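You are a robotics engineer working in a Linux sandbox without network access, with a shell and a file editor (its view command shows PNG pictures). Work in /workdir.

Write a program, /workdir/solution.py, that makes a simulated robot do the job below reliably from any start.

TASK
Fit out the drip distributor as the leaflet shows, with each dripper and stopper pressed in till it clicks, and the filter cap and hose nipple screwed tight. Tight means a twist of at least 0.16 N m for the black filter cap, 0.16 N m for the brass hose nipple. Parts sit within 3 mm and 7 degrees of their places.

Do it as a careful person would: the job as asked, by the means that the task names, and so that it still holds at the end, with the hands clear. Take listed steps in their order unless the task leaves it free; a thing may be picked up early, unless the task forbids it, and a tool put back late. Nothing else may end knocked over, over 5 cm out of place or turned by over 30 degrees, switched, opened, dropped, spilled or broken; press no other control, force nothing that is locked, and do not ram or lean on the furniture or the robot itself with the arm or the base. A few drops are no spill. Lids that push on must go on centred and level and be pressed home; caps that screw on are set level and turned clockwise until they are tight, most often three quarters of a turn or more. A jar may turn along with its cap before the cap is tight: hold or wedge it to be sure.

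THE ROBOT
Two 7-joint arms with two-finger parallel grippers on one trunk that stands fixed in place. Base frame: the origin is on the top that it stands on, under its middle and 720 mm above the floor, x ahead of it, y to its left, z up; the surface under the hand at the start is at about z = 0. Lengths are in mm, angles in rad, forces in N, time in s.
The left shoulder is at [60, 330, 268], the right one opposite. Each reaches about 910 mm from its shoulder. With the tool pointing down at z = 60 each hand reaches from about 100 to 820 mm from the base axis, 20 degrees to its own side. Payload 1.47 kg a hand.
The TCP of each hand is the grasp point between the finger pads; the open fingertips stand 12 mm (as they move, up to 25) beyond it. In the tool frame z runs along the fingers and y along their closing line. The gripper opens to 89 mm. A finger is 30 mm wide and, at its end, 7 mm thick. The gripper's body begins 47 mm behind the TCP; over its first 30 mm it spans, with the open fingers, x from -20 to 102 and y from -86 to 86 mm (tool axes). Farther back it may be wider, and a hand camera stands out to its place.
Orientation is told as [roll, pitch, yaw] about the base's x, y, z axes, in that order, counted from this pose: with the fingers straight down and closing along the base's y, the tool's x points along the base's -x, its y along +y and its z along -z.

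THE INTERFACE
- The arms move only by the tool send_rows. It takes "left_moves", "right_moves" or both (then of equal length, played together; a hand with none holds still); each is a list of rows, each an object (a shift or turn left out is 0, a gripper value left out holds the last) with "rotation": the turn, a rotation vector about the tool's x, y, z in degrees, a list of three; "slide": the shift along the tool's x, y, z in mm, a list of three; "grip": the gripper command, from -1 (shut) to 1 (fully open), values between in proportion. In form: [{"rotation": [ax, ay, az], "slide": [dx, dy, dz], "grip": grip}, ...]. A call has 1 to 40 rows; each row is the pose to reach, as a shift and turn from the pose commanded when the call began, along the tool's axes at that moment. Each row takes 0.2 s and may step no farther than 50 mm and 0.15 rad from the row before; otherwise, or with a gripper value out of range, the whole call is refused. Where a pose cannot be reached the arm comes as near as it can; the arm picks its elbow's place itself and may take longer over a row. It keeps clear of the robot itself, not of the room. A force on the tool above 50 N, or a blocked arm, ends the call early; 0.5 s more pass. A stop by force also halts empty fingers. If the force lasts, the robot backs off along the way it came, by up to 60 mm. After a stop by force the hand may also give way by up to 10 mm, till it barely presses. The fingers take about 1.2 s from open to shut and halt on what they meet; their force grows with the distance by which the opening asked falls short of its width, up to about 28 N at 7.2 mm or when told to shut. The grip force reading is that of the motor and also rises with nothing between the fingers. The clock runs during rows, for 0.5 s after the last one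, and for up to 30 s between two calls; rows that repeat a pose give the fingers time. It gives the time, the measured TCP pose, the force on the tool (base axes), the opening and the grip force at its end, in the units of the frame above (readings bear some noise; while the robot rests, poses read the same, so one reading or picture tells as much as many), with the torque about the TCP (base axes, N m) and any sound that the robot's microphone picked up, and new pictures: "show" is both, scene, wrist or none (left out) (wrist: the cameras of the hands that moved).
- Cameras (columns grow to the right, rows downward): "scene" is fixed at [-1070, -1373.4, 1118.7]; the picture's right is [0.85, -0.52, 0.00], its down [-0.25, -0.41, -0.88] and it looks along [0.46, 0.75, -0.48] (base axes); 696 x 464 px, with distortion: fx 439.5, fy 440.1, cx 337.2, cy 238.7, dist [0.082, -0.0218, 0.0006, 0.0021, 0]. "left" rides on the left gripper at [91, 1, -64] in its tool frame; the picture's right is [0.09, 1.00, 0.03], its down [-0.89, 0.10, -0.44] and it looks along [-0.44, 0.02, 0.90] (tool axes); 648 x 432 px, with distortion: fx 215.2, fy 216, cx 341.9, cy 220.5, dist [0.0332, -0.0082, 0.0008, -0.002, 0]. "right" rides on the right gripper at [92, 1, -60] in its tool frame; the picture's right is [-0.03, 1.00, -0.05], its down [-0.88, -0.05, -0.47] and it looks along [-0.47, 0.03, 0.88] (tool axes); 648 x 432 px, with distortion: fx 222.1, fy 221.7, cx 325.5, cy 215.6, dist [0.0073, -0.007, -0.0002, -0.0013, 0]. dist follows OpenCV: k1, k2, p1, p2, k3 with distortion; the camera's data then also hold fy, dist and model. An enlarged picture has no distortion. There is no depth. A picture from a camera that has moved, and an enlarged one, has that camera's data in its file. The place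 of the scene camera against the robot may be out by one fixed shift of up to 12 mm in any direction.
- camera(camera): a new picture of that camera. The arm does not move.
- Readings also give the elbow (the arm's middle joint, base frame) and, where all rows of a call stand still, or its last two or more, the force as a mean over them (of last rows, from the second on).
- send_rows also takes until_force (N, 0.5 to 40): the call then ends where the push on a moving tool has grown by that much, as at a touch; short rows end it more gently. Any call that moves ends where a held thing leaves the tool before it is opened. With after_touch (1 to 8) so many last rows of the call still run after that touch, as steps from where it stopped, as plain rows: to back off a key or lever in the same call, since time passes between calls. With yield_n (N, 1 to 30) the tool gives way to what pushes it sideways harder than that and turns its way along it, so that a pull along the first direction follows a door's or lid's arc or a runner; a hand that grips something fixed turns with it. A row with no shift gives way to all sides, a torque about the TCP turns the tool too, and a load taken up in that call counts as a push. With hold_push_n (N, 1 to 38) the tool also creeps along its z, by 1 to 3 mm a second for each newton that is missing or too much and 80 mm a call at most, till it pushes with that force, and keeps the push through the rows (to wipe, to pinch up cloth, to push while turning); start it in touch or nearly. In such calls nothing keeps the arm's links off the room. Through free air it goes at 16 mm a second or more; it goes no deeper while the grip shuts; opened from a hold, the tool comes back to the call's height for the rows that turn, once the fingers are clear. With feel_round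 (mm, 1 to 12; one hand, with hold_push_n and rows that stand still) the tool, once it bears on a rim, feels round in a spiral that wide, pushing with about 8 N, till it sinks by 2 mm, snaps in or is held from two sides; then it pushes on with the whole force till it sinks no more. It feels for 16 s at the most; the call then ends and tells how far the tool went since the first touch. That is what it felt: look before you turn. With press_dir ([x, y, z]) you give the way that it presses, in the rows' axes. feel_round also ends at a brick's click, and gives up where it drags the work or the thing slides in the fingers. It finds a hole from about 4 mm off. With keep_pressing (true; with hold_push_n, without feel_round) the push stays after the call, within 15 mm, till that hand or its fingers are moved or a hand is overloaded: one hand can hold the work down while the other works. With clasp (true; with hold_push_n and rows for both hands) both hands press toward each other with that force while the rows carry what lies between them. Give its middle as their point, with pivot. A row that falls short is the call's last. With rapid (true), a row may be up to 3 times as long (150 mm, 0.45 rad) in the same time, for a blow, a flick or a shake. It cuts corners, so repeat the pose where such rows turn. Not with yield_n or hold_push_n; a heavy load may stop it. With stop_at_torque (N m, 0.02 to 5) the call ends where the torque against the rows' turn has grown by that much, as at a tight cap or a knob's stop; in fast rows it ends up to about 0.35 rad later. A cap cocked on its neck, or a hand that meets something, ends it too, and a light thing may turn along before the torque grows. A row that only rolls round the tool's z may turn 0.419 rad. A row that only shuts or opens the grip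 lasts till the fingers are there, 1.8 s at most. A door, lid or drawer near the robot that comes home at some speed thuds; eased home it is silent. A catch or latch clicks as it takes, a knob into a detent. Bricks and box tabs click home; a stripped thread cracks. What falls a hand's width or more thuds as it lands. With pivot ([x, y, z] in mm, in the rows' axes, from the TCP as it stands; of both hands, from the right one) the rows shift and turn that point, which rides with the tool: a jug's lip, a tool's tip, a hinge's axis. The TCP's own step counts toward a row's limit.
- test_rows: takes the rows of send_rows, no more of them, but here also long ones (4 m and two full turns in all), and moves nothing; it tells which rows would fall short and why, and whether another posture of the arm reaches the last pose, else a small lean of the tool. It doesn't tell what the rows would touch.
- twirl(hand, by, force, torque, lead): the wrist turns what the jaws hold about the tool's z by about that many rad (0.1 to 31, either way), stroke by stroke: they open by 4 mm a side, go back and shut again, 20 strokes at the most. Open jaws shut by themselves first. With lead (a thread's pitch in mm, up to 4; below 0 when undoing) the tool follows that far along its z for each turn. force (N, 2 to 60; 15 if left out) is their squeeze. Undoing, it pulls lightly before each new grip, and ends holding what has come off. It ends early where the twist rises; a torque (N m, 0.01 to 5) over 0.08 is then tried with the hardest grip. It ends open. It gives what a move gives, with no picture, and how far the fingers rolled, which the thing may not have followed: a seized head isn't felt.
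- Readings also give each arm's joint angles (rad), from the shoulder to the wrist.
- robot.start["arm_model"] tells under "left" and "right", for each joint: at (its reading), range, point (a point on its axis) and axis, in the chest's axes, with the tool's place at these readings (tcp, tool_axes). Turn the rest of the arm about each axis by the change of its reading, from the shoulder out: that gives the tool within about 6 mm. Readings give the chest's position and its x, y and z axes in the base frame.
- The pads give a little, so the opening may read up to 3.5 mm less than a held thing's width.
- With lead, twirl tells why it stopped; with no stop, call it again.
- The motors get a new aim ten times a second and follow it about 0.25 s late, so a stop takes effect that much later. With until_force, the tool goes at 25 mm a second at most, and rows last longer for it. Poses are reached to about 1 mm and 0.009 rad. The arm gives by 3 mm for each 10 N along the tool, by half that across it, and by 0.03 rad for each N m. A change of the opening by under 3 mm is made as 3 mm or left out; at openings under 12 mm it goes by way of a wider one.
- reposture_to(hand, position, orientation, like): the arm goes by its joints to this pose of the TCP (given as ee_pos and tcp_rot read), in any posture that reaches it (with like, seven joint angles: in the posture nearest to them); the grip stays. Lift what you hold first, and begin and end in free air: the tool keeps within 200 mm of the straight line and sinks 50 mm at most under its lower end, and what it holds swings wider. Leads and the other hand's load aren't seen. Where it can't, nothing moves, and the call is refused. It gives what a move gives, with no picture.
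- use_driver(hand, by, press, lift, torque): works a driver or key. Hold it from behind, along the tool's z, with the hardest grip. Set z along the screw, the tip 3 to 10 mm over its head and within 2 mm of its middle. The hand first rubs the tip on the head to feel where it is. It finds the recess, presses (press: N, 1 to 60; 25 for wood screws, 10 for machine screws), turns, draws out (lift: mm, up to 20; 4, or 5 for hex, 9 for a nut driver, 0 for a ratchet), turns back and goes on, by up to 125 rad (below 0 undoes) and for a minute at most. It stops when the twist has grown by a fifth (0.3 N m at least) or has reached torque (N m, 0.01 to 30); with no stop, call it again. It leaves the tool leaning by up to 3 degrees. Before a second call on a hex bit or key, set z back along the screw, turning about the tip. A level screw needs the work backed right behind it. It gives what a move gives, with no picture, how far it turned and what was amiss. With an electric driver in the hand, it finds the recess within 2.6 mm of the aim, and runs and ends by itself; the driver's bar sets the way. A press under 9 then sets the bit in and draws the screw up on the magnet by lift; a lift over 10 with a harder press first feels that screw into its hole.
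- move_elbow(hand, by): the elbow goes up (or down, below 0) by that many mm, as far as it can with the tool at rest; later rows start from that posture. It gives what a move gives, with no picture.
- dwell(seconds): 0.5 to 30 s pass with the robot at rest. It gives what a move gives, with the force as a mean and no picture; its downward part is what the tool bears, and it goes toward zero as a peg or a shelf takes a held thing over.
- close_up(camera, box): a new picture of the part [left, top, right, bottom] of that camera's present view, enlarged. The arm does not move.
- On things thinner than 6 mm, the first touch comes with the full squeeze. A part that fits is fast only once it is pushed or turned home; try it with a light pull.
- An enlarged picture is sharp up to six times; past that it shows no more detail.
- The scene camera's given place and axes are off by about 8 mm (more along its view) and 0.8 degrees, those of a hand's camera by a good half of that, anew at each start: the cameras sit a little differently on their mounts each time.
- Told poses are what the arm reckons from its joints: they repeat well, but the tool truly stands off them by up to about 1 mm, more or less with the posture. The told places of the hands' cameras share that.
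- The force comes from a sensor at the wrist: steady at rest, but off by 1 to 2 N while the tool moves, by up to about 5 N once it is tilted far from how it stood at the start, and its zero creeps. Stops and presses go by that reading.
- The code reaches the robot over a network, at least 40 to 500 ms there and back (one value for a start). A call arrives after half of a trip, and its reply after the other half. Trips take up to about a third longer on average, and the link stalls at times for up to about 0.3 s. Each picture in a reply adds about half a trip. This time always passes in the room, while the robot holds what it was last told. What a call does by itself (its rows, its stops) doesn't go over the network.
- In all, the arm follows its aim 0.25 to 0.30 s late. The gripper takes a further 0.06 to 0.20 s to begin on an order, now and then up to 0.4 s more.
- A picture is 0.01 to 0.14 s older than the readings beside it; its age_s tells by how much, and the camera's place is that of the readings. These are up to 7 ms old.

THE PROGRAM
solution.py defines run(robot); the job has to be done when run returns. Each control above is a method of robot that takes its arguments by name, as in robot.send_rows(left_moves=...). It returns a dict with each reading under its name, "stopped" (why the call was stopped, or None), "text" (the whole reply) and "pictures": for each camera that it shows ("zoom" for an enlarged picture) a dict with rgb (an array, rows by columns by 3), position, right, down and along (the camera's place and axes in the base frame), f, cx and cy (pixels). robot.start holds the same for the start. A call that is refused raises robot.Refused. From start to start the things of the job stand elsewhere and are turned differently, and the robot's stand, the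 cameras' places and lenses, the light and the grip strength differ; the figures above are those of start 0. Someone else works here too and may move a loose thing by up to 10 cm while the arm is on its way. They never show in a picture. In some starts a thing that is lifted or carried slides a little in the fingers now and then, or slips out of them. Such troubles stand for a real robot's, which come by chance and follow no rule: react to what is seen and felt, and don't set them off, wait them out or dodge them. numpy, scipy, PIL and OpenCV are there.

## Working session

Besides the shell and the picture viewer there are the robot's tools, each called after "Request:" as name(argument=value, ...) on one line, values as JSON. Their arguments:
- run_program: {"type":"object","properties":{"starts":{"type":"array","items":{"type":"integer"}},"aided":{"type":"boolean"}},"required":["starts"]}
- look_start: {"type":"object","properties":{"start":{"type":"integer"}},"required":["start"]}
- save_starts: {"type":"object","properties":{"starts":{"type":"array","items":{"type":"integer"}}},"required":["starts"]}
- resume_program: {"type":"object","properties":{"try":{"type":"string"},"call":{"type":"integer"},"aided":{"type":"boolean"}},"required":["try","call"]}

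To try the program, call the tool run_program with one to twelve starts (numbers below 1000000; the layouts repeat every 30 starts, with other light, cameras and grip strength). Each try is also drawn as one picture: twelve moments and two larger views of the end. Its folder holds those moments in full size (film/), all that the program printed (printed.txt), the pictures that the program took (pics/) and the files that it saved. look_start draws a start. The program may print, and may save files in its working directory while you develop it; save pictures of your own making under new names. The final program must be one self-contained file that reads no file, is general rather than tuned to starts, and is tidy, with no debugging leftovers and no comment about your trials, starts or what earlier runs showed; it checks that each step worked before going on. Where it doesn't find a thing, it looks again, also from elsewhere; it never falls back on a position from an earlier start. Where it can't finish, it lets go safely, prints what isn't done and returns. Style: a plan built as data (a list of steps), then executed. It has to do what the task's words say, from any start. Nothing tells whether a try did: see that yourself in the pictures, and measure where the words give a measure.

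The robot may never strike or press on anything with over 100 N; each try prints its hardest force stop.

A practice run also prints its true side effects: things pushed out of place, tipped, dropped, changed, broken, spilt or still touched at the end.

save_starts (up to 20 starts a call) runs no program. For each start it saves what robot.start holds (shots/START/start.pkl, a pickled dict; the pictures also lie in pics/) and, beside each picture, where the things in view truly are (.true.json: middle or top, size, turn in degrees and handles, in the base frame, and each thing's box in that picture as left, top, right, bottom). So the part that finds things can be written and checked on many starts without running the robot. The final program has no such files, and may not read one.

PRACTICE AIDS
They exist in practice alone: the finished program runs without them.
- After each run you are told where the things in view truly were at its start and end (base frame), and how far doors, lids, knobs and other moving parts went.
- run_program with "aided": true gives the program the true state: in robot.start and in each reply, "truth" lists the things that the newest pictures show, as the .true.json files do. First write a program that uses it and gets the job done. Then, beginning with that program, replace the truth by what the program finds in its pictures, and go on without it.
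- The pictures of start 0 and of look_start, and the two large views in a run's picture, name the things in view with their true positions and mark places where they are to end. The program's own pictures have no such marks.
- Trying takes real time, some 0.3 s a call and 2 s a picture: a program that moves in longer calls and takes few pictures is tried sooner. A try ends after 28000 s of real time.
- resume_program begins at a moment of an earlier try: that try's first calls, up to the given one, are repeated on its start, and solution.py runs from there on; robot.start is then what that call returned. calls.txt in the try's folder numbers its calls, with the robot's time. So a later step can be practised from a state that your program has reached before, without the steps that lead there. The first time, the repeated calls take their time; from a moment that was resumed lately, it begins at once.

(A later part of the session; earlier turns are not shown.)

```bash
cd /workdir && cat src/90_fitter.py
```

```text
# ---------------------------------------------------------------- the steps

TIGHTENING = 0.3   # N m to screw with
TIGHT = 0.2        # N m that must at least have been felt; the task asks for 0.16
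HOME_WITHIN = 2.7  # mm that a part may feel too high
THREAD_LEADS = {NIPPLE.name: 1.8, CAP.name: 3.2}


class Fitter:
    """Carries out the steps of the plan, and checks each."""

    def __init__(self, bench):
        self.bench, self.handler = bench, Handler(bench)
        self.scale = bench.distributor.scale

    def goal(self, kind, seat):
        return Body(kind.pieces, pose(position=self.bench.distributor.point([seat.x, seat.y, seat.top])), self.scale)

    def release(self):
        """Ease off, open the fingers a little and lift them clear."""
        if self.handler.hold:
            arm = self.handler.hold.arm.settled()
            self.handler.let_go(arm.opening + 8)
            arm.rise(HOVER)

    def over(self, goal, width, tips_at, leans):
        """Bring an empty hand over a seated part; gives it and the pose with its tips that high."""
        tools = [pose(attitude(0, lean), UP * tips_at * self.scale - attitude(0, lean)[:, 2] * fingertip(width))
                 for lean in leans]
        grasps = Grasps(width, np.array(tools), np.abs(leans) / 4)
        offers = [(arm, grasps) for arm in self.bench.arms]
        stance = self.handler.approach(best_stance, offers, goal, ((12 if width else 0, 0.0),))
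        if stance is None:
            raise Trouble("neither hand gets over the seat")
        stance.arm.move(shifted(stance.tool, UP * 36))
        return stance.arm, stance.tool

    def touch(self, kind, goal):
        """Touch a seated part's top with shut fingers; gives the arm and how much too high it is."""
        arm, tool = self.over(goal, 0, kind.head, (0, -12, 12, -24, 24))
        if not arm.feel(shifted(tool, UP * 8), 3):
            arm.feel(shifted(tool, -UP * 7), 3, 1.5)
        proud = arm.tool[2, 3] - tool[2, 3]
        if proud < -4:
            raise Trouble(f"the {kind.name} is not in its seat")
        return arm, proud

    def excess_height(self, kind, goal):
        arm, proud = self.touch(kind, goal)
        arm.rise(HOVER)
        return proud

    def is_seen(self, kind, goal, arm=None):
        """Whether a picture shows the part in its seat; one by the arm that is there may do."""
        def shown(view):
            seen = sighted(kind, view, goal, (1, 1, 1, 1, 1, 1, 0), 3)
            return seen is not None and stands_out(kind, seen, view) > kind.contrast / 2

        if arm and shown(arm.close_up(goal.middle, 70)):
            return True
        return any(map(shown, self.bench.inspect(goal.middle, 80)[0]))

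    def press_in(self, kind, seat, goal):
        self.handler.bring(kind, seat, goal, proud=5.5)
        arm = self.handler.hold and self.handler.hold.arm
        if arm:
            arm.push_for_click((10, 17, 24))
        self.release()
        if not self.is_seen(kind, goal, arm):
            raise Trouble(f"the {kind.name} is not in its port")
        for _ in range(3):
            if not self.bench.clicked:
                arm, _ = self.touch(kind, goal)
                arm.push_for_click((15, 27, 33, 38, 38))
                arm.rise(HOVER)
        if not self.bench.clicked:
            raise Failure(f"the {kind.name} stands in its port but did not click")

    def straddle(self, kind, goal, tips_at):
        """Lower open fingers, straight from above, to both sides of a seated part."""
        arm, tool = self.over(goal, 2 * kind.waist[2] * self.scale, tips_at, (0,))
        if arm.feel(tool, 5):
            arm.rise(1)
        return arm

    def slide_in(self, kind, seat, goal):
        self.handler.bring(kind, seat, goal, proud=-kind.foot * self.scale - 3.5)
        if self.handler.hold:
            self.handler.hold.arm.wriggle_down(8, goal.middle)
            if self.handler.hold.body.middle[2] - goal.middle[2] > 18:
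                raise Trouble(f"the {kind.name} sticks in its well")
            self.release()
        for _ in range(4):
            proud = self.excess_height(kind, goal)
            if proud < HOME_WITHIN:
                return
            arm = self.straddle(kind, goal, 4 + proud)
            arm.grip(0)
            arm.wriggle_down(10, goal.middle)
            arm.grip(arm.opening + 8)
            arm.rise(HOVER)
        raise Failure(f"the {kind.name} does not go down in its well")

    def set_on_thread(self, arm):
        """Lift a part that has slipped past the start of its thread, and set it down level."""
        start, opening = arm.tool, arm.opening
        arm.grip(0)
        arm.feel(shifted(start, UP * 14 * self.scale), 8, 2)
        arm.feel(start, 4, 1)
        arm.push_down(6, 2, feel_round=3)
        arm.grip(opening)
        arm.move(start)

    def turns_tight(self, arm, kind):
        """Turn the part between the fingers clockwise, stroke by stroke, until the twist is felt."""
        first, length = arm.free_stroke()
        start, width = rolled(arm.tool, first), 2 * kind.waist[2] * self.scale
        pitch = THREAD_LEADS[kind.name] * self.scale / 360
        for _ in range(1800 // length):
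            arm.roll(roll_between(arm.tool, start), 23)
            arm.move(start)
            arm.grip(0)
            if arm.opening < 0.7 * width:
                return False
            tight = "torque" in arm.roll(length, 8, length * pitch, stop_at_torque=TIGHTENING)
            twist = abs(arm.read("torque")[2])
            if tight and twist < TIGHT:  # the twist has eased off; feel it once more, slowly
                tight = "torque" in arm.roll(20, 3, stop_at_torque=TIGHTENING - twist)
            arm.grip(width + 9)
            if tight or roll_between(start, arm.tool) < 35:
                return tight
        return False

    def tighten(self, kind, goal):
        down = False
        for _ in range(8):
            arm, tight = self.straddle(kind, goal, max(kind.waist[1] - 16, 3)), False
            self.bench.room.missed.append(arm.tool)
            with suppress(Trouble):
                if down:
                    self.set_on_thread(arm)
                tight = self.turns_tight(arm, kind)
            arm.grip(2 * kind.waist[2] * self.scale + 12)
            arm.rise(HOVER)
            down = self.excess_height(kind, goal) < HOME_WITHIN
            if down and tight:
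                return
        raise Failure(f"the {kind.name} could not be screwed down tight")

    def screw_on(self, kind, seat, goal):
        self.handler.bring(kind, seat, goal, proud=(3.5 * THREAD_LEADS[kind.name] + 3) * self.scale)
        self.release()
        self.tighten(kind, goal)

    def carry_out(self, step):
        seat = SEATS[step.seat]
        goal = self.goal(step.part, seat)
        self.bench.listen()
        try:
            for tries_left in (2, 1, 0):
                try:
                    return step.action(self, step.part, seat, goal)
                except Trouble:
                    self.handler.regain()
                    self.handler.finder.expect(step.part, goal.middle)
                    if not tries_left:
                        raise
        finally:
            room = self.bench.room
            room.fitted = np.vstack([room.fitted, [*goal.point(UP * 7), step.part.waist[2]]])
            room.add_solid(goal)


@dataclass(frozen=True)
class Step:
    action: object
    part: Kind
    seat: str

    def __str__(self):
        return f"{self.part.name} at the {self.seat}"


# The leaflet's steps in its order; the ports are counted from the filter's end.
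PLAN = [
    Step(Fitter.screw_on, NIPPLE, "inlet"),
    Step(Fitter.slide_in, FILTER, "well"),
    Step(Fitter.screw_on, CAP, "well"),
    Step(Fitter.press_in, RED, "back port 1"),
    Step(Fitter.press_in, RED, "front port 3"),
    Step(Fitter.press_in, RED, "back port 4"),
    Step(Fitter.press_in, BLUE, "front port 1"),
    Step(Fitter.press_in, BLUE, "front port 4"),
    Step(Fitter.press_in, GREEN, "back port 2"),
    Step(Fitter.press_in, WHITE, "front port 2"),
    Step(Fitter.press_in, WHITE, "back port 3"),
]


def run(robot):
    bench, fitter, undone = Bench(robot), None, list(PLAN)
    try:
        bench.survey()
        fitter = Fitter(bench)
        for step in PLAN:
            fitter.carry_out(step)
            undone.pop(0)
    except (Trouble, Failure) as reason:
        print(f"Stopped: {reason}. Not done: {', '.join(map(str, undone))}.")
        if fitter:
            with suppress(Trouble):
                fitter.handler.put_aside()
    else:
        print("The drip distributor is fitted out.")
    for arm in bench.arms:
        with suppress(Trouble):
            arm.travel(arm.rest)
```

```bash
cd /workdir && cat src/20_cam.py src/25_fit.py src/27_shape.py
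```

```text
# ---------------------------------------------------------------- cameras

class View:
    """One picture of a hand camera, with its lens and its corrected place."""

    def __init__(self, picture, mount, opening=FULL_OPENING, robot=()):
        self.rgb = np.ascontiguousarray(picture["rgb"])
        self.size = np.array(self.rgb.shape[1::-1])
        axes = np.column_stack([picture[key] for key in ("right", "down", "along")])
        self.told = pose(Rotation.from_matrix(axes).as_matrix(), picture["position"])
        self.focal = np.array([picture["f"], picture.get("fy", picture["f"])])
        self.centre = np.array([picture["cx"], picture["cy"]])
        self.distortion = np.array(picture.get("dist", np.zeros(5)))
        self.mount, self.opening, self.robot = mount, opening, robot

    @property
    def pose(self):
        return self.told @ self.mount.correction

    @property
    def tool(self):
        return self.told @ np.linalg.inv(self.mount.told)

    def _distort(self, flat):
        if not self.distortion.any():
            return flat
        k1, k2, p1, p2, k3 = self.distortion
        x, y = flat[..., 0], flat[..., 1]
        r2 = np.minimum(x * x + y * y, 4.0)
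        gain = 1 + r2 * (k1 + r2 * (k2 + r2 * k3))
        return np.stack([x * gain + 2 * p1 * x * y + p2 * (r2 + 2 * x * x),
                         y * gain + 2 * p2 * x * y + p1 * (r2 + 2 * y * y)], axis=-1)

    def project(self, points):
        local = to_local(self.pose, points)
        flat = np.clip(local[..., :2] / np.maximum(local[..., 2:], 1e-3), -5, 5)
        return self._distort(flat) * self.focal + self.centre

    def bearings(self, pixels):
        """Unit rays through pixels, in the camera's own axes."""
        flat = seen = (np.asarray(pixels, float) - self.centre) / self.focal
        for _ in range(6):
            flat = flat + seen - self._distort(flat)
        return unit(np.concatenate([flat, np.ones_like(flat[..., :1])], axis=-1))

    def on_level(self, pixels, z):
        """Where the rays through pixels meet the level z."""
        eye, rays = self.pose[:3, 3], self.bearings(pixels) @ self.pose[:3, :3].T
        return eye + rays * (z - eye[2]) / np.minimum(rays[..., 2:], -1e-3)

    def shows(self, points, border=0):
        pixels = self.project(points)
        return ((pixels >= border) & (pixels <= self.size - 1 - border)).all(axis=-1)

    def pixels_per_mm(self, point):
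        return self.focal[0] / max(to_local(self.pose, point)[2], 1.0)


@dataclass
class Mount:
    """A camera's place on its hand as told, and the correction found for it."""
    told: np.ndarray = None
    correction: np.ndarray = field(default_factory=pose)


def sample(image, pixels):
    """Bilinear samples of an image at a two-dimensional array of pixels."""
    return cv2.remap(image, pixels.astype(np.float32), None, cv2.INTER_LINEAR,
                     borderMode=cv2.BORDER_REPLICATE)


def blurred(image, sigma):
    return cv2.GaussianBlur(image.astype(np.float32), (0, 0), sigma)


def morphed(image, operation, size):
    disc = cv2.getStructuringElement(cv2.MORPH_ELLIPSE, (size, size))
    return cv2.morphologyEx(image.astype(np.float32), operation, disc)


def hand_mask(view, opening, grow=2.0):
    """The pixels of a view that the camera's own hand covers."""
    mask = np.zeros(view.rgb.shape[:2], np.uint8)
    for (low, high), side in itertools.product(hand_boxes(opening, np.zeros(3))[:6], (1, -1)):
        corners = np.array(list(itertools.product(*zip(low - grow, high + grow)))) * [1, side, 1]
        fill_hull(mask, view.project(to_base(view.tool, corners)))
    return mask > 0


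def fill_hull(mask, pixels):
    cv2.fillConvexPoly(mask, cv2.convexHull(np.round(pixels * 8).astype(np.int32)), 1, shift=3)


def brightness(view):
    return view.rgb.astype(np.float32).mean(axis=2)


# ---------------------------------------------------------------- fitting outlines to pictures

@dataclass
class Marks:
    """Points on a model's edges, and where a picture shows those edges."""
    view: View
    ends: np.ndarray
    share: np.ndarray
    normals: np.ndarray
    pixels: np.ndarray
    strength: np.ndarray = None

    def only(self, keep):
        arrays = (self.ends, self.share, self.normals, self.pixels)
        return Marks(self.view, *(array[keep] for array in arrays))

    def misfit(self, vertices):
        first, second = vertices[self.ends[:, 0]], vertices[self.ends[:, 1]]
        points = first + self.share[:, None] * (second - first)
        return ((self.view.project(points) - self.pixels) * self.normals).sum(axis=1)

    def snap(self, image, reach):
        """Move the marks to the nearest clear edge: a fall outward, or in colour any change."""
        steps = np.arange(-reach - 1, reach + 2)
        profile = sample(image, self.pixels[:, None] + steps[:, None] * self.normals[:, None])
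        fall = profile[:, :-2] - profile[:, 2:]
        fall = norm(fall) if fall.ndim == 3 else fall
        near = np.exp(-0.7 * (steps[2:-2] / reach) ** 2)
        peak, rows = np.argmax(fall[:, 1:-1] * near, axis=1) + 1, np.arange(len(fall))
        before, top, after = (fall[rows, peak + i] for i in (-1, 0, 1))
        between = np.clip((after - before) / np.maximum(4 * top - 2 * (before + after), 1e-6), -1, 1)
        self.pixels = self.pixels + (peak - reach + between)[:, None] * self.normals
        self.strength = np.clip(top / max(np.median(top), 1e-6), 0, 1)
        return self


def marks_along(view, vertices, ends, spacing=4.0):
    """Marks spread along edges that have the model's inside on their right."""
    pixels = view.project(vertices)
    span = pixels[ends[:, 1]] - pixels[ends[:, 0]]
    length = np.cumsum(norm(span))
    along = np.arange(0, length[-1], min(spacing, length[-1] / 12))
    edge = np.searchsorted(length, along, side="right")
    share = 1 - (length[edge] - along) / norm(span)[edge]
    marks = Marks(view, ends[edge], share, unit(span[edge, ::-1] * [1, -1]),
                  pixels[ends[edge, 0]] + share[:, None] * span[edge])
    return marks.only(((marks.pixels > 3) & (marks.pixels < view.size - 4)).all(axis=1))


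def hull_marks(view, vertices, indices, spacing=4.0):
    """Marks round the outline of one convex piece of a model."""
    pixels = view.project(vertices[indices]).astype(np.float32)
    ring = np.asarray(indices)[cv2.convexHull(pixels, returnPoints=False).ravel()]
    return marks_along(view, vertices, np.column_stack([ring, np.roll(ring, -1)]), spacing)


def softened(residuals, scale):
    """Residuals whose squares grow only slowly beyond `scale`, so that outliers do no harm."""
    return np.sign(residuals) * scale * np.sqrt(np.log1p((residuals / scale) ** 2))


def minimise(residuals, values):
    return least_squares(lambda change: residuals(values + change - 1), np.ones(len(values)),
                         diff_step=1e-4, x_scale="jac", max_nfev=12, ftol=1e-4).x + values - 1


# ---------------------------------------------------------------- calibrating the hand cameras

def crossing(view_a, bearings_a, view_b, bearings_b):
    """Where pairs of rays pass each other, and the angle by which they miss."""
    (a, ray_a), (b, ray_b) = ((view.pose[:3, 3], bearings @ view.pose[:3, :3].T)
                              for view, bearings in ((view_a, bearings_a), (view_b, bearings_b)))
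    across = np.cross(ray_a, ray_b)
    reach = (np.cross(b - a, ray_b) * across).sum(axis=1) / np.maximum(norm(across) ** 2, 1e-9)
    return a + reach[:, None] * ray_a, unit(across) @ (b - a) / np.maximum(reach, 50)


def matched_features(views):
    """Spots seen in two views: a list of (view, bearings, other view, its bearings)."""
    sift, features, pairs = cv2.SIFT_create(2500, contrastThreshold=0.012), [], []
    for view in views:
        free = ~hand_mask(view, FULL_OPENING, grow=7.0)
        spots, looks = sift.detectAndCompute(cv2.cvtColor(view.rgb, cv2.COLOR_RGB2GRAY),
                                             free.astype(np.uint8))
        features.append((view, view.bearings(np.array([s.pt for s in spots]) - 0.25), looks))
    for (view_a, at_a, looks_a), (view_b, at_b, looks_b) in itertools.combinations(features, 2):
        matches = cv2.BFMatcher().knnMatch(looks_a, looks_b, k=2)
        index = np.array([(best.queryIdx, best.trainIdx) for best, second in matches
                          if best.distance < 0.8 * second.distance], int).reshape(-1, 2)
        points, miss = crossing(view_a, at_a[index[:, 0]], view_b, at_b[index[:, 1]])
        index = index[(np.abs(miss) < 0.05) & (points[:, 2] > -900) & (points[:, 2] < 330)]
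        if len(index) > 12:
            pairs.append((view_a, at_a[index[:, 0]], view_b, at_b[index[:, 1]]))
    return pairs


def pad_edges(side):
    """The far edge and the tip edge of an open finger's pad, in tool axes."""
    y, tip = FULL_OPENING / 2, fingertip(FULL_OPENING) - 1.45
    ends = np.array([[-14.8, y, tip - 32], [-14.8, y, tip - 5], [-9, y, tip], [9, y, tip]])
    return ends[::side] * [1, side, 1]


def calibrate(views):
    """Correct a camera's place from its own open fingers and from spots seen twice."""
    def apply(values):
        views[0].mount.correction = pose(turn(np.radians(values[3:])), values[:3])

    def residuals(values):
        apply(values)
        parts = [values / [5, 5, 8, 0.5, 0.5, 0.5]]
        parts += [softened(crossing(*pair)[1] * 220, reach / 4) for pair in pairs]
        parts += [3 * marks.strength * softened(marks.misfit(edges), reach / 4)
                  for marks, edges in zip(fingers, outlines)]
        return np.concatenate(parts)

    pairs, values = matched_features(views), np.zeros(6)
    lightest = np.max([brightness(view) for view in views], axis=0)
    dark = -np.minimum(lightest, 0.7 * np.median(lightest))
    outlines = [to_base(views[0].tool, pad_edges(side)) for side in (1, -1)]
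    for reach in (28, 12, 5, 2):
        apply(values)
        fingers = [marks_along(views[0], edges, np.arange(4).reshape(2, 2), 1.5).snap(dark, reach)
                   for edges in outlines]
        values = minimise(residuals, values)
    apply(values)


def level_grid(low, high, step, z=0.0):
    x, y = np.meshgrid(*(np.arange(a, b, step, np.float32) for a, b in zip(low, high)), indexing="ij")
    return np.stack([x, y, np.full_like(x, z)], axis=-1)


def texture(view):
    """The fine pattern of a picture, free of lighting; zero on the hand and outside."""
    grey = np.log(brightness(view) + 10)
    fine = cv2.GaussianBlur(grey, (0, 0), 0.7) - cv2.GaussianBlur(grey, (0, 0), 2.5)
    fine /= np.sqrt(cv2.GaussianBlur(fine * fine, (0, 0), 4) + 1e-4)
    fine[hand_mask(view, FULL_OPENING, grow=6.0)] = 0
    return np.pad(fine[1:-1, 1:-1], 1)


def table_height(views):
    """The level at which the pictures' patterns agree best."""
    grid, levels = level_grid((-100, -1000), (600, 1000), 5), np.arange(-24.0, 18, 2)
    patterns, agreement = [texture(view) for view in views], []
    for z in levels:
        seen = np.array([sample(pattern, view.project(grid + UP * z))
                         for pattern, view in zip(patterns, views)])
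        agreement.append((seen.sum(axis=0) ** 2 - (seen ** 2).sum(axis=0)).sum())
    best = np.argmax(agreement[1:-1])
    below, top, above = agreement[best:best + 3]
    return float(levels[best + 1] + (above - below) / (2 * top - below - above))


# ---------------------------------------------------------------- shapes and their places

def lathe(*rings, sides=32, at=(0.0, 0.0)):
    """The corners of a convex turned piece, from rings of (height, radius)."""
    angles = (np.arange(sides) + 0.5) * 2 * np.pi / sides
    return np.array([[at[0] + r * np.cos(a), at[1] + r * np.sin(a), z]
                     for z, r in rings for a in angles])


def slab(xs, ys, top):
    return np.array([[x, y, top] for x in xs for y in ys], float)


MOUTH = lathe((-12, 17.0))  # the dark opening at the filter cap's foot


@dataclass(frozen=True)
class Body:
    """Convex pieces at a place and a size; `match` tells how well pictures bear that out."""
    pieces: tuple
    frame: np.ndarray
    scale: float
    match: float = 0.0

    def point(self, local):
        return to_base(self.frame, np.asarray(local, float) * self.scale)

    @property
    def axis(self):
        return self.frame[:3, 2]

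    @property
    def vertices(self):
        return self.point(np.vstack(self.pieces))

    @property
    def middle(self):
        return self.point(self.pieces[0].mean(axis=0))

    @property
    def bottom(self):
        return self.vertices[:, 2].min()

    def facing(self, view):
        """From 1 where the head points at the camera to -1 where the foot does."""
        return self.axis @ unit(view.pose[:3, 3] - self.middle)

    def changed(self, values):
        """Shifted (mm), turned about its middle (degrees) and grown (percent) by seven values."""
        spin, gain = turn(np.radians(values[3:6])), 1 + values[6] / 100
        origin = self.middle + values[:3] + gain * spin @ (self.frame[:3, 3] - self.middle)
        return replace(self, frame=pose(spin @ self.frame[:3, :3], origin), scale=self.scale * gain)

    def moved_to(self, middle):
        return replace(self, frame=shifted(self.frame, middle - self.middle))

    def outline(self, view, hidden=None):
        """Marks round the silhouette and round a mouth in view, without those on hidden pixels."""
        vertices, found = self.vertices, []
        groups = np.split(np.arange(len(vertices)), np.cumsum([len(p) for p in self.pieces])[:-1])
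        hidden = np.zeros(view.rgb.shape[:2], bool) if hidden is None else hidden
        covered = np.zeros(hidden.shape, np.uint8)
        for group in groups:
            fill_hull(covered, view.project(vertices[group]))
            marks = hull_marks(view, vertices, group, 3.0)
            found.append((marks.ends, marks.share, marks.normals, marks.pixels))
        marks = Marks(view, *map(np.concatenate, zip(*found)))
        gapes = self.pieces[-1] is MOUTH and self.facing(view) < -0.3
        column, row = np.round(marks.pixels + 2.5 * marks.normals).astype(int).T
        shown = (covered[row, column] == 0) | gapes & (marks.ends[:, 0] >= groups[-1][0])
        return marks.only(shown & ~hidden[row, column])


def doubled(vectors):
    """Vectors with their angle doubled, so that opposite ones agree."""
    x, y = vectors[..., 0], vectors[..., 1]
    return np.stack([x * x - y * y, 2 * x * y], axis=-1)


def slopes(tint, colours):
    """At each pixel, which way the tint falls and along which line any colour changes."""
    rise = np.stack(np.gradient(blurred(np.dstack([tint, colours]), 1.2), axis=(1, 0)), axis=-1)
    fall, edge = -rise[:, :, 0], doubled(rise[:, :, 1:]).mean(axis=2)
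    return np.dstack([fall / (norm(fall)[..., None] + 0.012), edge / (norm(edge)[..., None] + 1.5e-4)])


def search(view, tint, guesses, reach, grain, hidden=None):
    """The guesses, each shifted across the view to where its outline fits; best first."""
    density = view.pixels_per_mm(guesses[0].middle)
    shrink = min(1.0, 1.2 / (grain * density))
    reach, colours = int(reach * density * shrink) + 1, shades(view)
    falls = slopes(*(cv2.resize(image, None, fx=shrink, fy=shrink, interpolation=cv2.INTER_AREA)
                     for image in (tint(*cv2.split(colours)), colours)))
    if hidden is not None:
        falls *= cv2.resize(np.float32(~hidden), falls.shape[1::-1])[..., None]
    falls = np.pad(falls, ((reach, reach + 2), (reach, reach + 2), (0, 0)))
    found = []
    for guess in guesses:
        marks = guess.outline(view, hidden)
        if len(marks.pixels) < 12:
            continue
        spots = np.round((marks.pixels + 0.5) * shrink - 0.5).astype(int)
        (left, top), (right, bottom) = spots.min(axis=0), spots.max(axis=0) + 1
        stencil = np.zeros((bottom - top, right - left, 4), np.float32)
        np.add.at(stencil, (spots[:, 1] - top, spots[:, 0] - left),
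                  np.hstack([marks.normals, doubled(marks.normals)]) / (2 * len(spots)))
        window = falls[top:bottom + 2 * reach, left:right + 2 * reach]
        _, score, _, shift = cv2.minMaxLoc(cv2.matchTemplate(window, stencil, cv2.TM_CCORR))
        pixel = view.project(guess.middle) + (np.array(shift) - reach) / shrink
        ray = view.bearings(pixel)
        middle = to_base(view.pose, ray * to_local(view.pose, guess.middle)[2] / ray[2])
        found.append(replace(guess.moved_to(middle), match=score))
    return sorted(found, key=lambda body: -body.match)


def refine(guess, sights, freedom, reaches=(2.0, 1.2, 0.6), axes=np.eye(3)):
    """Fit a body to sights of (view, image, hidden pixels), within a freedom for each value.

    Each view may also drift a little, since the arm does not know its pose exactly."""
    spread = np.diag(freedom)[np.array(freedom) > 0] @ block_diag(axes.T, axes.T, 1)

    def unpack(values):
        drifts = values[len(spread):].reshape(-1, 3)
        return guess.changed(values[:len(spread)] @ spread), 0.3 * (drifts - drifts.mean(axis=0))

    def misfits(values):
        body, drifts = unpack(values)
        vertices = body.vertices
        return [(marks, marks.misfit(vertices + drifts[i]), density) for i, marks, density in edges]

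    def residuals(values):
        return np.concatenate([values] + [
            marks.strength * softened(misfit / density, reach / 4) * 60 / np.sqrt(len(misfit))
            for marks, misfit, density in misfits(values)])

    values = np.zeros(len(spread) + 3 * max(1, len(sights)))
    for reach in reaches:
        (body, drifts), edges = unpack(values), []
        for i, (view, image, hidden) in enumerate(sights):
            marks = body.moved_to(body.middle + drifts[i]).outline(view, hidden)
            density = view.pixels_per_mm(body.middle)
            if len(marks.pixels) >= 10:
                edges.append((i, marks.snap(image, max(3, round(reach * density))), density))
        if not edges:
            return replace(guess, match=0.0)
        values = minimise(residuals, values)
    return replace(unpack(values)[0], match=np.mean([
        np.mean((np.abs(misfit) < 0.8 + 0.2 * density) & (marks.strength > 0.25))
        for marks, misfit, density in misfits(values)]))


def shades(view):
    """Logarithms of the colours, relative to the picture's usual colour."""
    logs = np.log(blurred(view.rgb, 0.8) + 12)
    return logs - np.median(logs[::4, ::4].reshape(-1, 3), axis=0)


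def darkness(red, green, blue):
    return -(red + green + blue) / 3


# ---------------------------------------------------------------- the distributor and the rack

@dataclass(frozen=True)
class Seat:
    """An upright tube on the distributor, in its axes: x away from the robot, y to the filter."""
    x: float
    y: float
    top: float
    bore: float
    wall: float

    def rim(self, radius):
        return lathe((self.top, radius), at=(self.x, self.y))


SEATS = {f"{row} port {number}": Seat(x, 115.0 - 46 * number, 51.6, 4.0, 7.8)
         for row, x in (("back", 23.0), ("front", -23.0)) for number in (1, 2, 3, 4)}
SEATS["well"] = Seat(15.2, 132.0, 62.6, 12.6, 17.0)
SEATS["inlet"] = Seat(-30.7, 164.9, 48.6, 8.15, 13.0)
BORES = tuple(seat.rim(seat.bore) for seat in SEATS.values())
HOUSING = (slab((-50.5, 41), (-92, 96), 40), slab((-50.5, 41), (96, 184), 28),
           slab((-64, 55), (-107, 201), 12.5), lathe((51, 21), at=(15.2, 132.0)),
           *(seat.rim(seat.wall) for seat in SEATS.values()))
RACK_HOLES = tuple(lathe((17, 4.9), at=(x, y)) for x in (-66, -22, 22, 66) for y in (-23, 23))
RACK = (slab((-87.7, 87.7), (-44.5, 44.5), 17),)


def overlay(views, images, level):
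    """The images laid on a level of the map: at each place their median, 0 where unseen."""
    flats = (laid_flat(view, image, level, widest=1.0) for view, image in zip(views, images))
    layers = np.array([np.where(shown, layer, np.nan).astype(np.float16) for layer, shown in flats])
    layers.sort(axis=0)
    count = np.isfinite(layers).sum(axis=0, keepdims=True)
    middle = [np.take_along_axis(layers, index, 0)[0] for index in (count // 2, (count - 1) // 2)]
    return np.nan_to_num(middle).mean(axis=0, dtype=np.float32)


def spot_distributor(views, table):
    """The distributor's rough place: a long dark grey block with light all round it."""
    grey = (np.clip(np.minimum(-c[..., 0], 4 * (c[..., 2] - c[..., 0])), 0, 0.35)
            for c in map(shades, views))
    dark, best = overlay(views, grey, table + 32), (-np.inf, None)
    grid, near = level_grid(MAP_LOW, MAP_HIGH, MAP_STEP, table), level_grid((-180,) * 2, (181,) * 2, 2)
    on_table = (np.abs(grid[..., 0] - 290) < 190) & (np.abs(grid[..., 1]) < 680)
    for yaw in range(-32, 33, 4):
        spin = turn(UP * np.radians(yaw))
        outside = (np.abs(near @ spin)[..., :2] - [46, 138]).max(axis=2)
        inner, outer = outside < -4, (outside > 8) & (outside < 26)
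        score = cv2.filter2D(dark, -1, inner / inner.sum() - outer / outer.sum()) * on_table
        if score.max() > best[0]:
            middle = grid.reshape(-1, 3)[score.argmax()]
            best = score.max(), pose(spin, middle - spin @ [-5, 46, 0])
    return Body(BORES, best[1], 1.0)


def fit_holes(guess, views, reach, yaws, growths):
    """The exact place of a level thing with dark holes, from a rough one."""
    for _ in range(2):
        guesses = [guess.changed(np.array([0, 0, growth / 100 * guess.pieces[0][0, 2], 0, 0, yaw, growth]))
                   for yaw in yaws for growth in growths]
        guess = (search(views[0], darkness, guesses, reach, 1.3) or [guess])[0]
        reach, yaws, growths = 5, (-1, -0.5, 0, 0.5, 1), (-1, 0, 1)
    sights = [(view, -blurred(brightness(view), 0.8), ~unhidden(view))
              for view in views if view.shows(guess.vertices).mean() > 0.5]
    return refine(guess, sights, (5, 5, 3, 0, 0, 2, 2), (3.0, 1.5, 0.7))
```

```bash
cd /workdir && cat src/30_map.py src/35_room.py src/40_parts.py
```

```text
# ---------------------------------------------------------------- what stands on the table

MAP_LOW, MAP_HIGH, MAP_STEP = np.array([-160.0, -1080.0]), np.array([760.0, 1080.0]), 2.0
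TALLEST = 295.0
LEAFLETS_FROM = 370.0  # beyond this x, what is tall is a leaflet that leans away from the robot


def unhidden(view):
    """The pixels of a view that the robot itself does not cover."""
    mask = hand_mask(view, view.opening, grow=5.0).astype(np.uint8)
    around = unit(np.array([d for d in itertools.product((-1.0, 0, 1), repeat=3) if any(d)]))
    for *centre, radius in view.robot:
        if to_local(view.pose, np.array(centre))[2] > radius + 25:
            fill_hull(mask, view.project(centre + (radius + 4) * around))
    return np.pad(mask[2:-2, 2:-2] == 0, 2)


def local_mean(image, mask, size):
    """The mean of a colour image over the masked cells nearby; 0 where there are none."""
    sums = np.dstack([image * mask[..., None], mask]).astype(np.float32)
    sums = cv2.blur(cv2.blur(sums, (size, size)), (size, size))
    return sums[..., :3] / (sums[..., 3:] + 1e-4)


def laid_flat(view, image, level, widest=1.25):
    """An image of a view laid on a level of the map, and the cells that it really shows."""
    grid = level_grid(MAP_LOW + 1.5 * MAP_STEP, MAP_HIGH, 4 * MAP_STEP, level)
    slant = norm(grid[..., :2] - view.pose[:2, 3]) / (view.pose[2, 3] - level)
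    both = cv2.resize(np.dstack([view.project(grid), slant]).astype(np.float32), None, fx=4, fy=4)
    shown = sample(unhidden(view).astype(np.float32), both[..., :2]) > 0.9
    return sample(image, both[..., :2]), shown & (both[..., 2] < widest)


def likeness(views, table):
    """For each view a map of how well its pattern agrees with that of some other view."""
    patterns, best = [], []
    for view in views:
        pattern = np.multiply(*laid_flat(view, texture(view), table))
        spread = np.sqrt(blurred(pattern ** 2, 3.5) + 0.01)
        patterns.append(np.clip(np.round(40 * np.array([pattern, spread])), -127, 127).astype(np.int8))
        best.append(np.zeros(pattern.shape, np.float16))
    for a, b in itertools.combinations(range(len(views)), 2):
        if 75 < norm(views[a].pose[:3, 3] - views[b].pose[:3, 3]) < 700:
            product, spread = patterns[a].astype(np.float32) * patterns[b]
            alike = blurred(product, 3.5) / spread
            alike = np.minimum(alike, cv2.blur(alike, (25, 25)) + 0.25).astype(np.float16)
            best[a], best[b] = np.maximum(best[a], alike), np.maximum(best[b], alike)
    return best


def bare_table(views, table):
    """For each view two maps: where it shows bare table, and where it shows something else."""
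    compared = sum(laid_flat(view, view.rgb, table)[1] for view in views) > 1
    for view, alike in zip(views, likeness(views, table)):
        colour, visible = laid_flat(view, np.log(blurred(view.rgb, 0.6) + 10), table)
        sure = morphed((alike > 0.72) & visible, cv2.MORPH_OPEN, 7) > 0
        hue = colour - colour.mean(axis=2, keepdims=True)
        for limit in (0.16, 0.09):
            sure &= norm(hue - local_mean(hue, sure, 71)) < limit
        patches = ndimage.label(sure)[0]
        sure &= (np.bincount(patches.ravel()) > 900)[patches]
        odd = colour - local_mean(colour, sure, 17)
        light = odd.mean(axis=2)
        usual = (norm(odd - light[..., None]) < 0.06) & (light < 0.13) & (light > -0.35)
        bare = morphed(usual & visible, cv2.MORPH_CLOSE, 3)
        bare = morphed(bare, cv2.MORPH_OPEN, 5)
        yield bare, (1 - bare) * visible * compared


def carve_heights(views, table):
    """A map of how high things may stand: space before bare table is free."""
    maps = [(view.pose[:3, 3], cv2.merge([m.astype(np.uint8) for m in pair]))
            for view, pair in zip(views, bare_table(views, table))]
    heights = np.zeros(maps[0][1].shape[:2], np.float32)
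    for height in np.arange(5, TALLEST + 1, 5):
        votes = 0
        for eye, both in maps:
            gain = (eye[2] - table) / (eye[2] - table - height)
            row, column = (eye[:2] - MAP_LOW) / MAP_STEP * (1 - gain)
            votes += cv2.warpAffine(both, np.array([[gain, 0, column], [0, gain, row]]),
                                    heights.shape[::-1], flags=cv2.WARP_INVERSE_MAP)
        borne = heights >= height - 10 if height > 10 else votes[..., 1] >= 2
        heights[borne & (votes[..., 0] <= votes[..., 1] // 4)] = height
    x = np.arange(MAP_LOW[0], MAP_HIGH[0], MAP_STEP)[:, None]
    beside_the_robot = np.maximum(3 * x - 150, 30) * (x > -40)
    return morphed(morphed(np.minimum(heights, beside_the_robot), cv2.MORPH_OPEN, 3), cv2.MORPH_CLOSE, 5)


def with_leaflets(heights):
    """Give the leaflets their true slope and their overhanging sides, which carving misses."""
    first = int((LEAFLETS_FROM - MAP_LOW[0]) / MAP_STEP)
    near, far = heights[:first], heights[first:].copy()
    broad = morphed(morphed(near > 240, cv2.MORPH_OPEN, 25), cv2.MORPH_DILATE, 45)
    lines = [cv2.line(np.zeros((61, 141), np.uint8), (0, 30 - d), (140, 30 + d), 1)
             for d in range(-30, 31, 5)]
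    long = np.any([cv2.morphologyEx((far > 30).astype(np.uint8), cv2.MORPH_OPEN, line,
                                    borderValue=0) for line in lines], axis=0)
    ceiling, floor = near[-1] + 10, np.zeros(far.shape[1])
    for row, line in enumerate(far):
        ceiling = np.minimum(ndimage.maximum_filter1d(ceiling, 1 + 2 * (row % 2)) + 3.6, line + 10)
        floor = ndimage.maximum_filter1d(floor, 1 if row % 4 else 3)
        floor = np.maximum(floor + 3.4 * (floor > 0), 4 * long[row])
        line[:] = np.minimum(np.maximum(np.minimum(line, ceiling), floor), TALLEST)
    return np.vstack([np.maximum(near, TALLEST * broad), far])


def footprint(points, step):
    """The cells of a map with this step that the convex hull of some points covers."""
    mask = np.zeros(((MAP_HIGH - MAP_LOW) / step).astype(int), np.uint8)
    fill_hull(mask, ((points[:, :2] - MAP_LOW) / step)[:, ::-1])
    return mask > 0


def map_at(image, points):
    """The values of a map, of any step, under some points."""
    size = np.array(image.shape[:2])
    cells = np.clip((points[..., :2] - MAP_LOW) * size / (MAP_HIGH - MAP_LOW) + 0.5, 0, size - 1)
    return image[cells[..., 0].astype(int), cells[..., 1].astype(int)]


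def distance_to(mask, step):
    return np.minimum(cv2.distanceTransform((~mask).astype(np.uint8), cv2.DIST_L2, 5), 999) * step


class Room:
    """Heights over the table: exact for the known solids, generous for all loose things."""
    LEVELS = np.array([*range(0, 120, 6), *range(120, 320, 14)], np.float32)

    def __init__(self):
        self.table, self.solids = 0.0, []
        self.fitted = np.zeros((0, 4))  # balls round the parts that are in place
        self.missed = []                # tool poses at which a grasp has failed
        self.grid = level_grid(MAP_LOW, MAP_HIGH, MAP_STEP)
        self.stands, self.shunned = np.zeros((2, *self.grid.shape[:2]), bool)
        self.carved = self.loose = self.solid = self.margined = self.distances = None

    def set_heights(self, carved):
        """Take over a carved map, less what the known solids account for."""
        solid = np.zeros((MAP_HIGH - MAP_LOW).astype(int), np.float32)
        for points in self.solids:
            cells = footprint(points, 1)
            solid[cells] = np.maximum(solid[cells], points[:, 2].max() - self.table)
        apart = distance_to(solid[::2, ::2] > 0, MAP_STEP)
        self.carved, self.solid = carved, morphed(solid, cv2.MORPH_DILATE, 3)
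        self.loose = with_leaflets(np.minimum(carved, (20 + 2 * apart) * (apart > 5)))
        self.loose[self.shunned] = TALLEST
        everything = np.maximum(self.loose, self.solid[::2, ::2])
        self.margined = morphed(everything, cv2.MORPH_DILATE, 7)
        coarse = morphed(everything, cv2.MORPH_DILATE, 3)[::2, ::2]
        self.distances = np.dstack([distance_to(coarse > level, 2 * MAP_STEP)
                                    for level in [-1, *self.LEVELS[:-1]]])

    def near(self, point, radius):
        return norm(self.grid[..., :2] - point[:2]) < radius

    def add_solid(self, body):
        self.solids += [body.point(piece) for piece in body.pieces]
        self.set_heights(self.carved)

    def mark(self, body, present):
        """Note that a loose part now lies at a place, or no longer does."""
        height = body.vertices[:, 2].max() - self.table + 3 if present else 0
        self.set_heights(np.where(self.around(body, 3 if present else 13), np.float32(height), self.carved))

    def headroom(self, heights, tools, points):
        """For each tool pose, how far the lowest of some points in tool axes is over a map."""
        found = [np.zeros(0)]
        for first in range(0, len(tools), 100):
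            some = tools[first:first + 100]
            placed = points @ some[:, :3, :3].transpose(0, 2, 1) + some[:, None, :3, 3]
            found.append((placed[..., 2] - map_at(heights, placed)).min(axis=1))
        return np.concatenate(found) - self.table

    def around(self, body, margin):
        return distance_to(footprint(body.vertices, MAP_STEP), MAP_STEP) < margin

    def screened(self, view, point):
        """The pixels at which a known solid is nearer to the camera than a point."""
        eye = view.pose[:3, 3]
        pixels = np.dstack(np.meshgrid(*(np.arange(3, size, 6) for size in view.size)))
        rays, hidden = view.bearings(pixels) @ view.pose[:3, :3].T, False
        for distance in norm(point - eye) - np.arange(4, 70, 1.5):
            points = eye + distance * rays
            hidden |= map_at(self.solid, points) > np.maximum(1, points[..., 2] - self.table)
        return cv2.resize(np.float32(hidden), tuple(view.size)) > 0.1

    def ball_gap(self, balls):
        above = np.maximum(0, balls[..., 2:3] - self.table - self.LEVELS)
        gaps = np.hypot(map_at(self.distances, balls), above).min(axis=-1) - balls[..., 3]
        return gaps.min(axis=-1)


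# ---------------------------------------------------------------- the loose parts

@dataclass(frozen=True)
class Kind:
    """A kind of part.  Its z points up when it is fitted, and z = 0 is then level with the rim."""
    name: str
    pieces: tuple           # convex pieces, the bulkiest first
    tint: object            # from red, green and blue: high on the part, low on the table
    contrast: float         # how much that tint stands out, at least
    waist: tuple            # where the pads take it: from z, to z, radius
    tilts: tuple            # the elevations of its axis to look for

    @property
    def foot(self):
        return float(np.vstack(self.pieces)[:, 2].min())

    @property
    def head(self):
        return float(np.vstack(self.pieces)[:, 2].max())

    def placed(self, middle, axis, scale, match=0.0):
        return Body(self.pieces, frame_along(axis, middle), scale, match).moved_to(middle)


def gaudy(red, green):
    return 2 * np.maximum(0, abs(red - green) - 0.25)


STEM = lathe((-10, 2.8), (-8.8, 4), (0, 4))
DRIPPER = (lathe((0, 9.2), (0.8, 10), (13.1, 10), (14, 9.1)), STEM,
           lathe((14, 2.8), (18.8, 2.8), (23, 1.9)))
ANY_TILT = (0, -39, 31, 67, 90, -65, -90)

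RED = Kind("red dripper", DRIPPER, lambda r, g, b: r - g - abs(g - b) / 2, 0.3, (0.5, 13.5, 10), ANY_TILT)
GREEN = replace(RED, name="green dripper", tint=lambda r, g, b: g - np.maximum(r, b), contrast=0.15)
BLUE = replace(RED, name="blue dripper", tint=lambda r, g, b: b - (r + g) / 2)
WHITE = Kind("white stopper", (lathe((0, 8), (13, 8), (14, 7)), STEM),
             lambda r, g, b: b - gaudy(r, g), 0.16, (0.3, 13.5, 8), ANY_TILT)
NIPPLE = Kind("hose nipple", (lathe((0, 14), (13, 14), sides=6), lathe((-12, 6.9), (-10.8, 8), (0, 8)),
                              lathe((13, 8), (31.2, 8), (33, 6.7))),
              lambda r, g, b: g - b, 0.15, (0, 13, 14), (0, 30, -20, 90, -90))
FILTER = Kind("mesh filter", (lathe((-34.5, 11), (-33.5, 12.1), (18.5, 12.1), (19.5, 11)),),
              lambda r, g, b: b + 3 * np.maximum(g - b, 0) - 3 * gaudy(r, g), 0.15, (-30, 18.5, 12), (90, 0, 20, 65))
CAP = Kind("filter cap", (lathe((-12, 20.7), (-9.7, 21.4), (24.4, 21.4), (26.3, 19.8)), MOUTH),
           lambda r, g, b: b - 1.4 * r - gaudy(r, g), 0.07, (-10, 24, 21.5), (90, 0, -90, 70, -70, 22, -22))


def resting(body, level):
    """The body on a level; a lone corner of a hexagon does not bear it."""
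    heights = np.sort(body.vertices[:, 2])
    return replace(body, frame=shifted(body.frame, UP * (level - min(heights[2], heights[0] + 1.9))))


def stands_out(kind, body, view):
    """By how much the part's tint is higher just inside its outline than just outside."""
    marks, tint = body.outline(view), kind.tint(*cv2.split(shades(view)))
    if not len(marks.pixels):
        return 0.0
    steps = view.pixels_per_mm(body.middle) * np.array([[-3.0], [2.0]])
    inside, outside = sample(tint, marks.pixels[:, None] + steps * marks.normals[:, None]).T
    return float(np.median(inside - outside))


def colour_sight(view, hidden):
    return view, blurred(view.rgb, 1.0), hidden


def identify(kind, zooms, near, scale, table):
    """The part that two enlarged pictures show near a place, or None."""
    first, second = zooms
    guesses = [kind.placed(near, direction(heading, tilt), scale) for tilt in kind.tilts
               for heading in range(0, 360, 360 if abs(tilt) == 90 else 30 if abs(tilt) > 60 else 15)]
    paired = []
    ranked = sorted(search(first, kind.tint, guesses, 22, 0.9), key=lambda body: -merit(kind, body, [first]))
    for one in ranked[:10]:
        for two in search(second, kind.tint, [one], 14, 0.9):
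            rays = [view.bearings(view.project(body.middle[None])) for view, body in zip(zooms, (one, two))]
            (middle,), (miss,) = crossing(first, rays[0], second, rays[1])
            paired.append(replace(one.moved_to(middle), match=one.match + two.match - 10 * abs(miss)))
    sights, fits = [colour_sight(view, ~unhidden(view)) for view in zooms], []
    for body in sorted(paired, key=lambda body: -merit(kind, body, zooms))[:4]:
        body = refine(body, sights, (4, 4, 4, 15, 15, 15, 0))
        height = body.middle[2] - resting(body, table).middle[2]
        usual = abs(elevation_of(body.axis) - kind.tilts[0]) < 8 and height < 7
        distinct = max(stands_out(kind, body, view) for view in zooms) > kind.contrast
        if body.match > (0.68 if usual else 0.77) and -8 < height < 60 and distinct:
            if usual:
                body = kind.placed(body.middle, direction(heading_of(body.axis), kind.tilts[0]), scale, body.match)
            if usual or height < 2:
                body = replace(refine(resting(body, table), sights[:1], (3, 3, 0, 0, 0, 3, 0)), match=body.match)
            fits.append(body)
    return max(fits, key=lambda body: merit(kind, body, zooms), default=None)


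def merit(kind, body, views):
    usual = abs(elevation_of(body.axis) - kind.tilts[0]) < 8
    return body.match + 0.06 * usual + 0.1 * np.mean([end_evidence(body, view) for view in views])


def end_evidence(body, view):
    """1 if the end in view looks as it should, -1 if it looks like the other, 0 if none can tell.

    A dripper's nozzle and the cap's mouth are darker than the face round them."""
    way = np.sign(body.facing(view))
    if body.pieces is DRIPPER:
        rings, dark = [(6.5 + 15.5 * way, 1), (7 + 7 * way, 7.5)], way
    elif body.pieces is CAP.pieces and abs(body.facing(view)) > 0.22:
        rings, dark = [(7.15 + 19.15 * way, radius) for radius in (13, 18.5)], -way
    else:
        return 0.0
    middle, face = np.median(sample(view.rgb, view.project(body.point([*map(lathe, rings)]))).max(axis=2), axis=1)
    return dark * np.sign(0.7 * face - middle)


def sighted(kind, view, expected, freedom, reach, variants=(), level=False, screened=False):
    """A part measured again in one enlarged picture, or None if it is not about where expected.

    The freedom is given with z along the line of sight and y along the fingers' closing line,
    or for a part that keeps its level in the base's axes."""
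    sight = unit(expected.middle - view.pose[:3, 3])
    across = unit(np.cross(view.tool[:3, 1], sight))
    axes = np.eye(3) if level else np.column_stack([across, np.cross(sight, across), sight])
    hidden = hand_mask(view, view.opening, 1.2) & ~hand_mask(view, view.opening, -1.2) | screened
    starts = [expected] + search(view, kind.tint, [expected, *variants], reach, 0.6, hidden)[:2]
    if level:
        starts = [body.moved_to(view.on_level(view.project(body.middle), expected.middle[2])) for body in starts]
    fits = [refine(body, [colour_sight(view, hidden)], freedom, (2.0, 1.0, 0.5), axes) for body in starts]
    best = max(fits, key=lambda body: body.match - 0.025 * min(6, norm(body.vertices - expected.vertices).max()))
    return best if best.match > 0.55 else None


def likely_places(kind, views, room, scale, fallen=False):
    """Scores and places where the views show a patch of the part's tint and size."""
    usual = resting(kind.placed(np.zeros(3), direction(0, kind.tilts[0]), scale), room.table)
    level = usual.middle[2] if kind.tilts[0] == 0 else usual.vertices[:, 2].max()
    radius = scale * (kind.waist[2] if kind.tilts[0] else 0.33 * (kind.head - kind.foot))
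    around = np.array([direction(heading) for heading in range(0, 360, 15)])
    on_block = room.solid[::2, ::2] > 26
    on_table = ~on_block & ~room.stands
    bulky = morphed(np.minimum(room.loose, room.carved), cv2.MORPH_OPEN, 31) > 12
    for lift, possible, weight in ((4, on_table, 1.0), (38, on_block, 0.5))[:1 + fallen]:
        tint = overlay(views, (kind.tint(*cv2.split(shades(view))) for view in views), level + lift)
        blob = blurred(tint, 0.4 * radius / MAP_STEP) - blurred(tint, 1.2 * radius / MAP_STEP)
        peaks = room.grid[(blob == ndimage.maximum_filter(blob, 9)) & (blob > kind.contrast / 12) & possible]
        inside, outside = (map_at(tint, peaks[:, None] + share * radius * around)
                           for share in (max(0.5, radius / 28), 1.75))
        for peak, within, without in zip(peaks, inside, outside):
            score = np.percentile(within, 25) - np.percentile(without, 75)
            if score > kind.contrast / 3 and -90 < peak[0] < 600:
                yield weight * score / (1 + 4 * map_at(bulky, peak)), peak + UP * (usual.middle[2] + lift)
```

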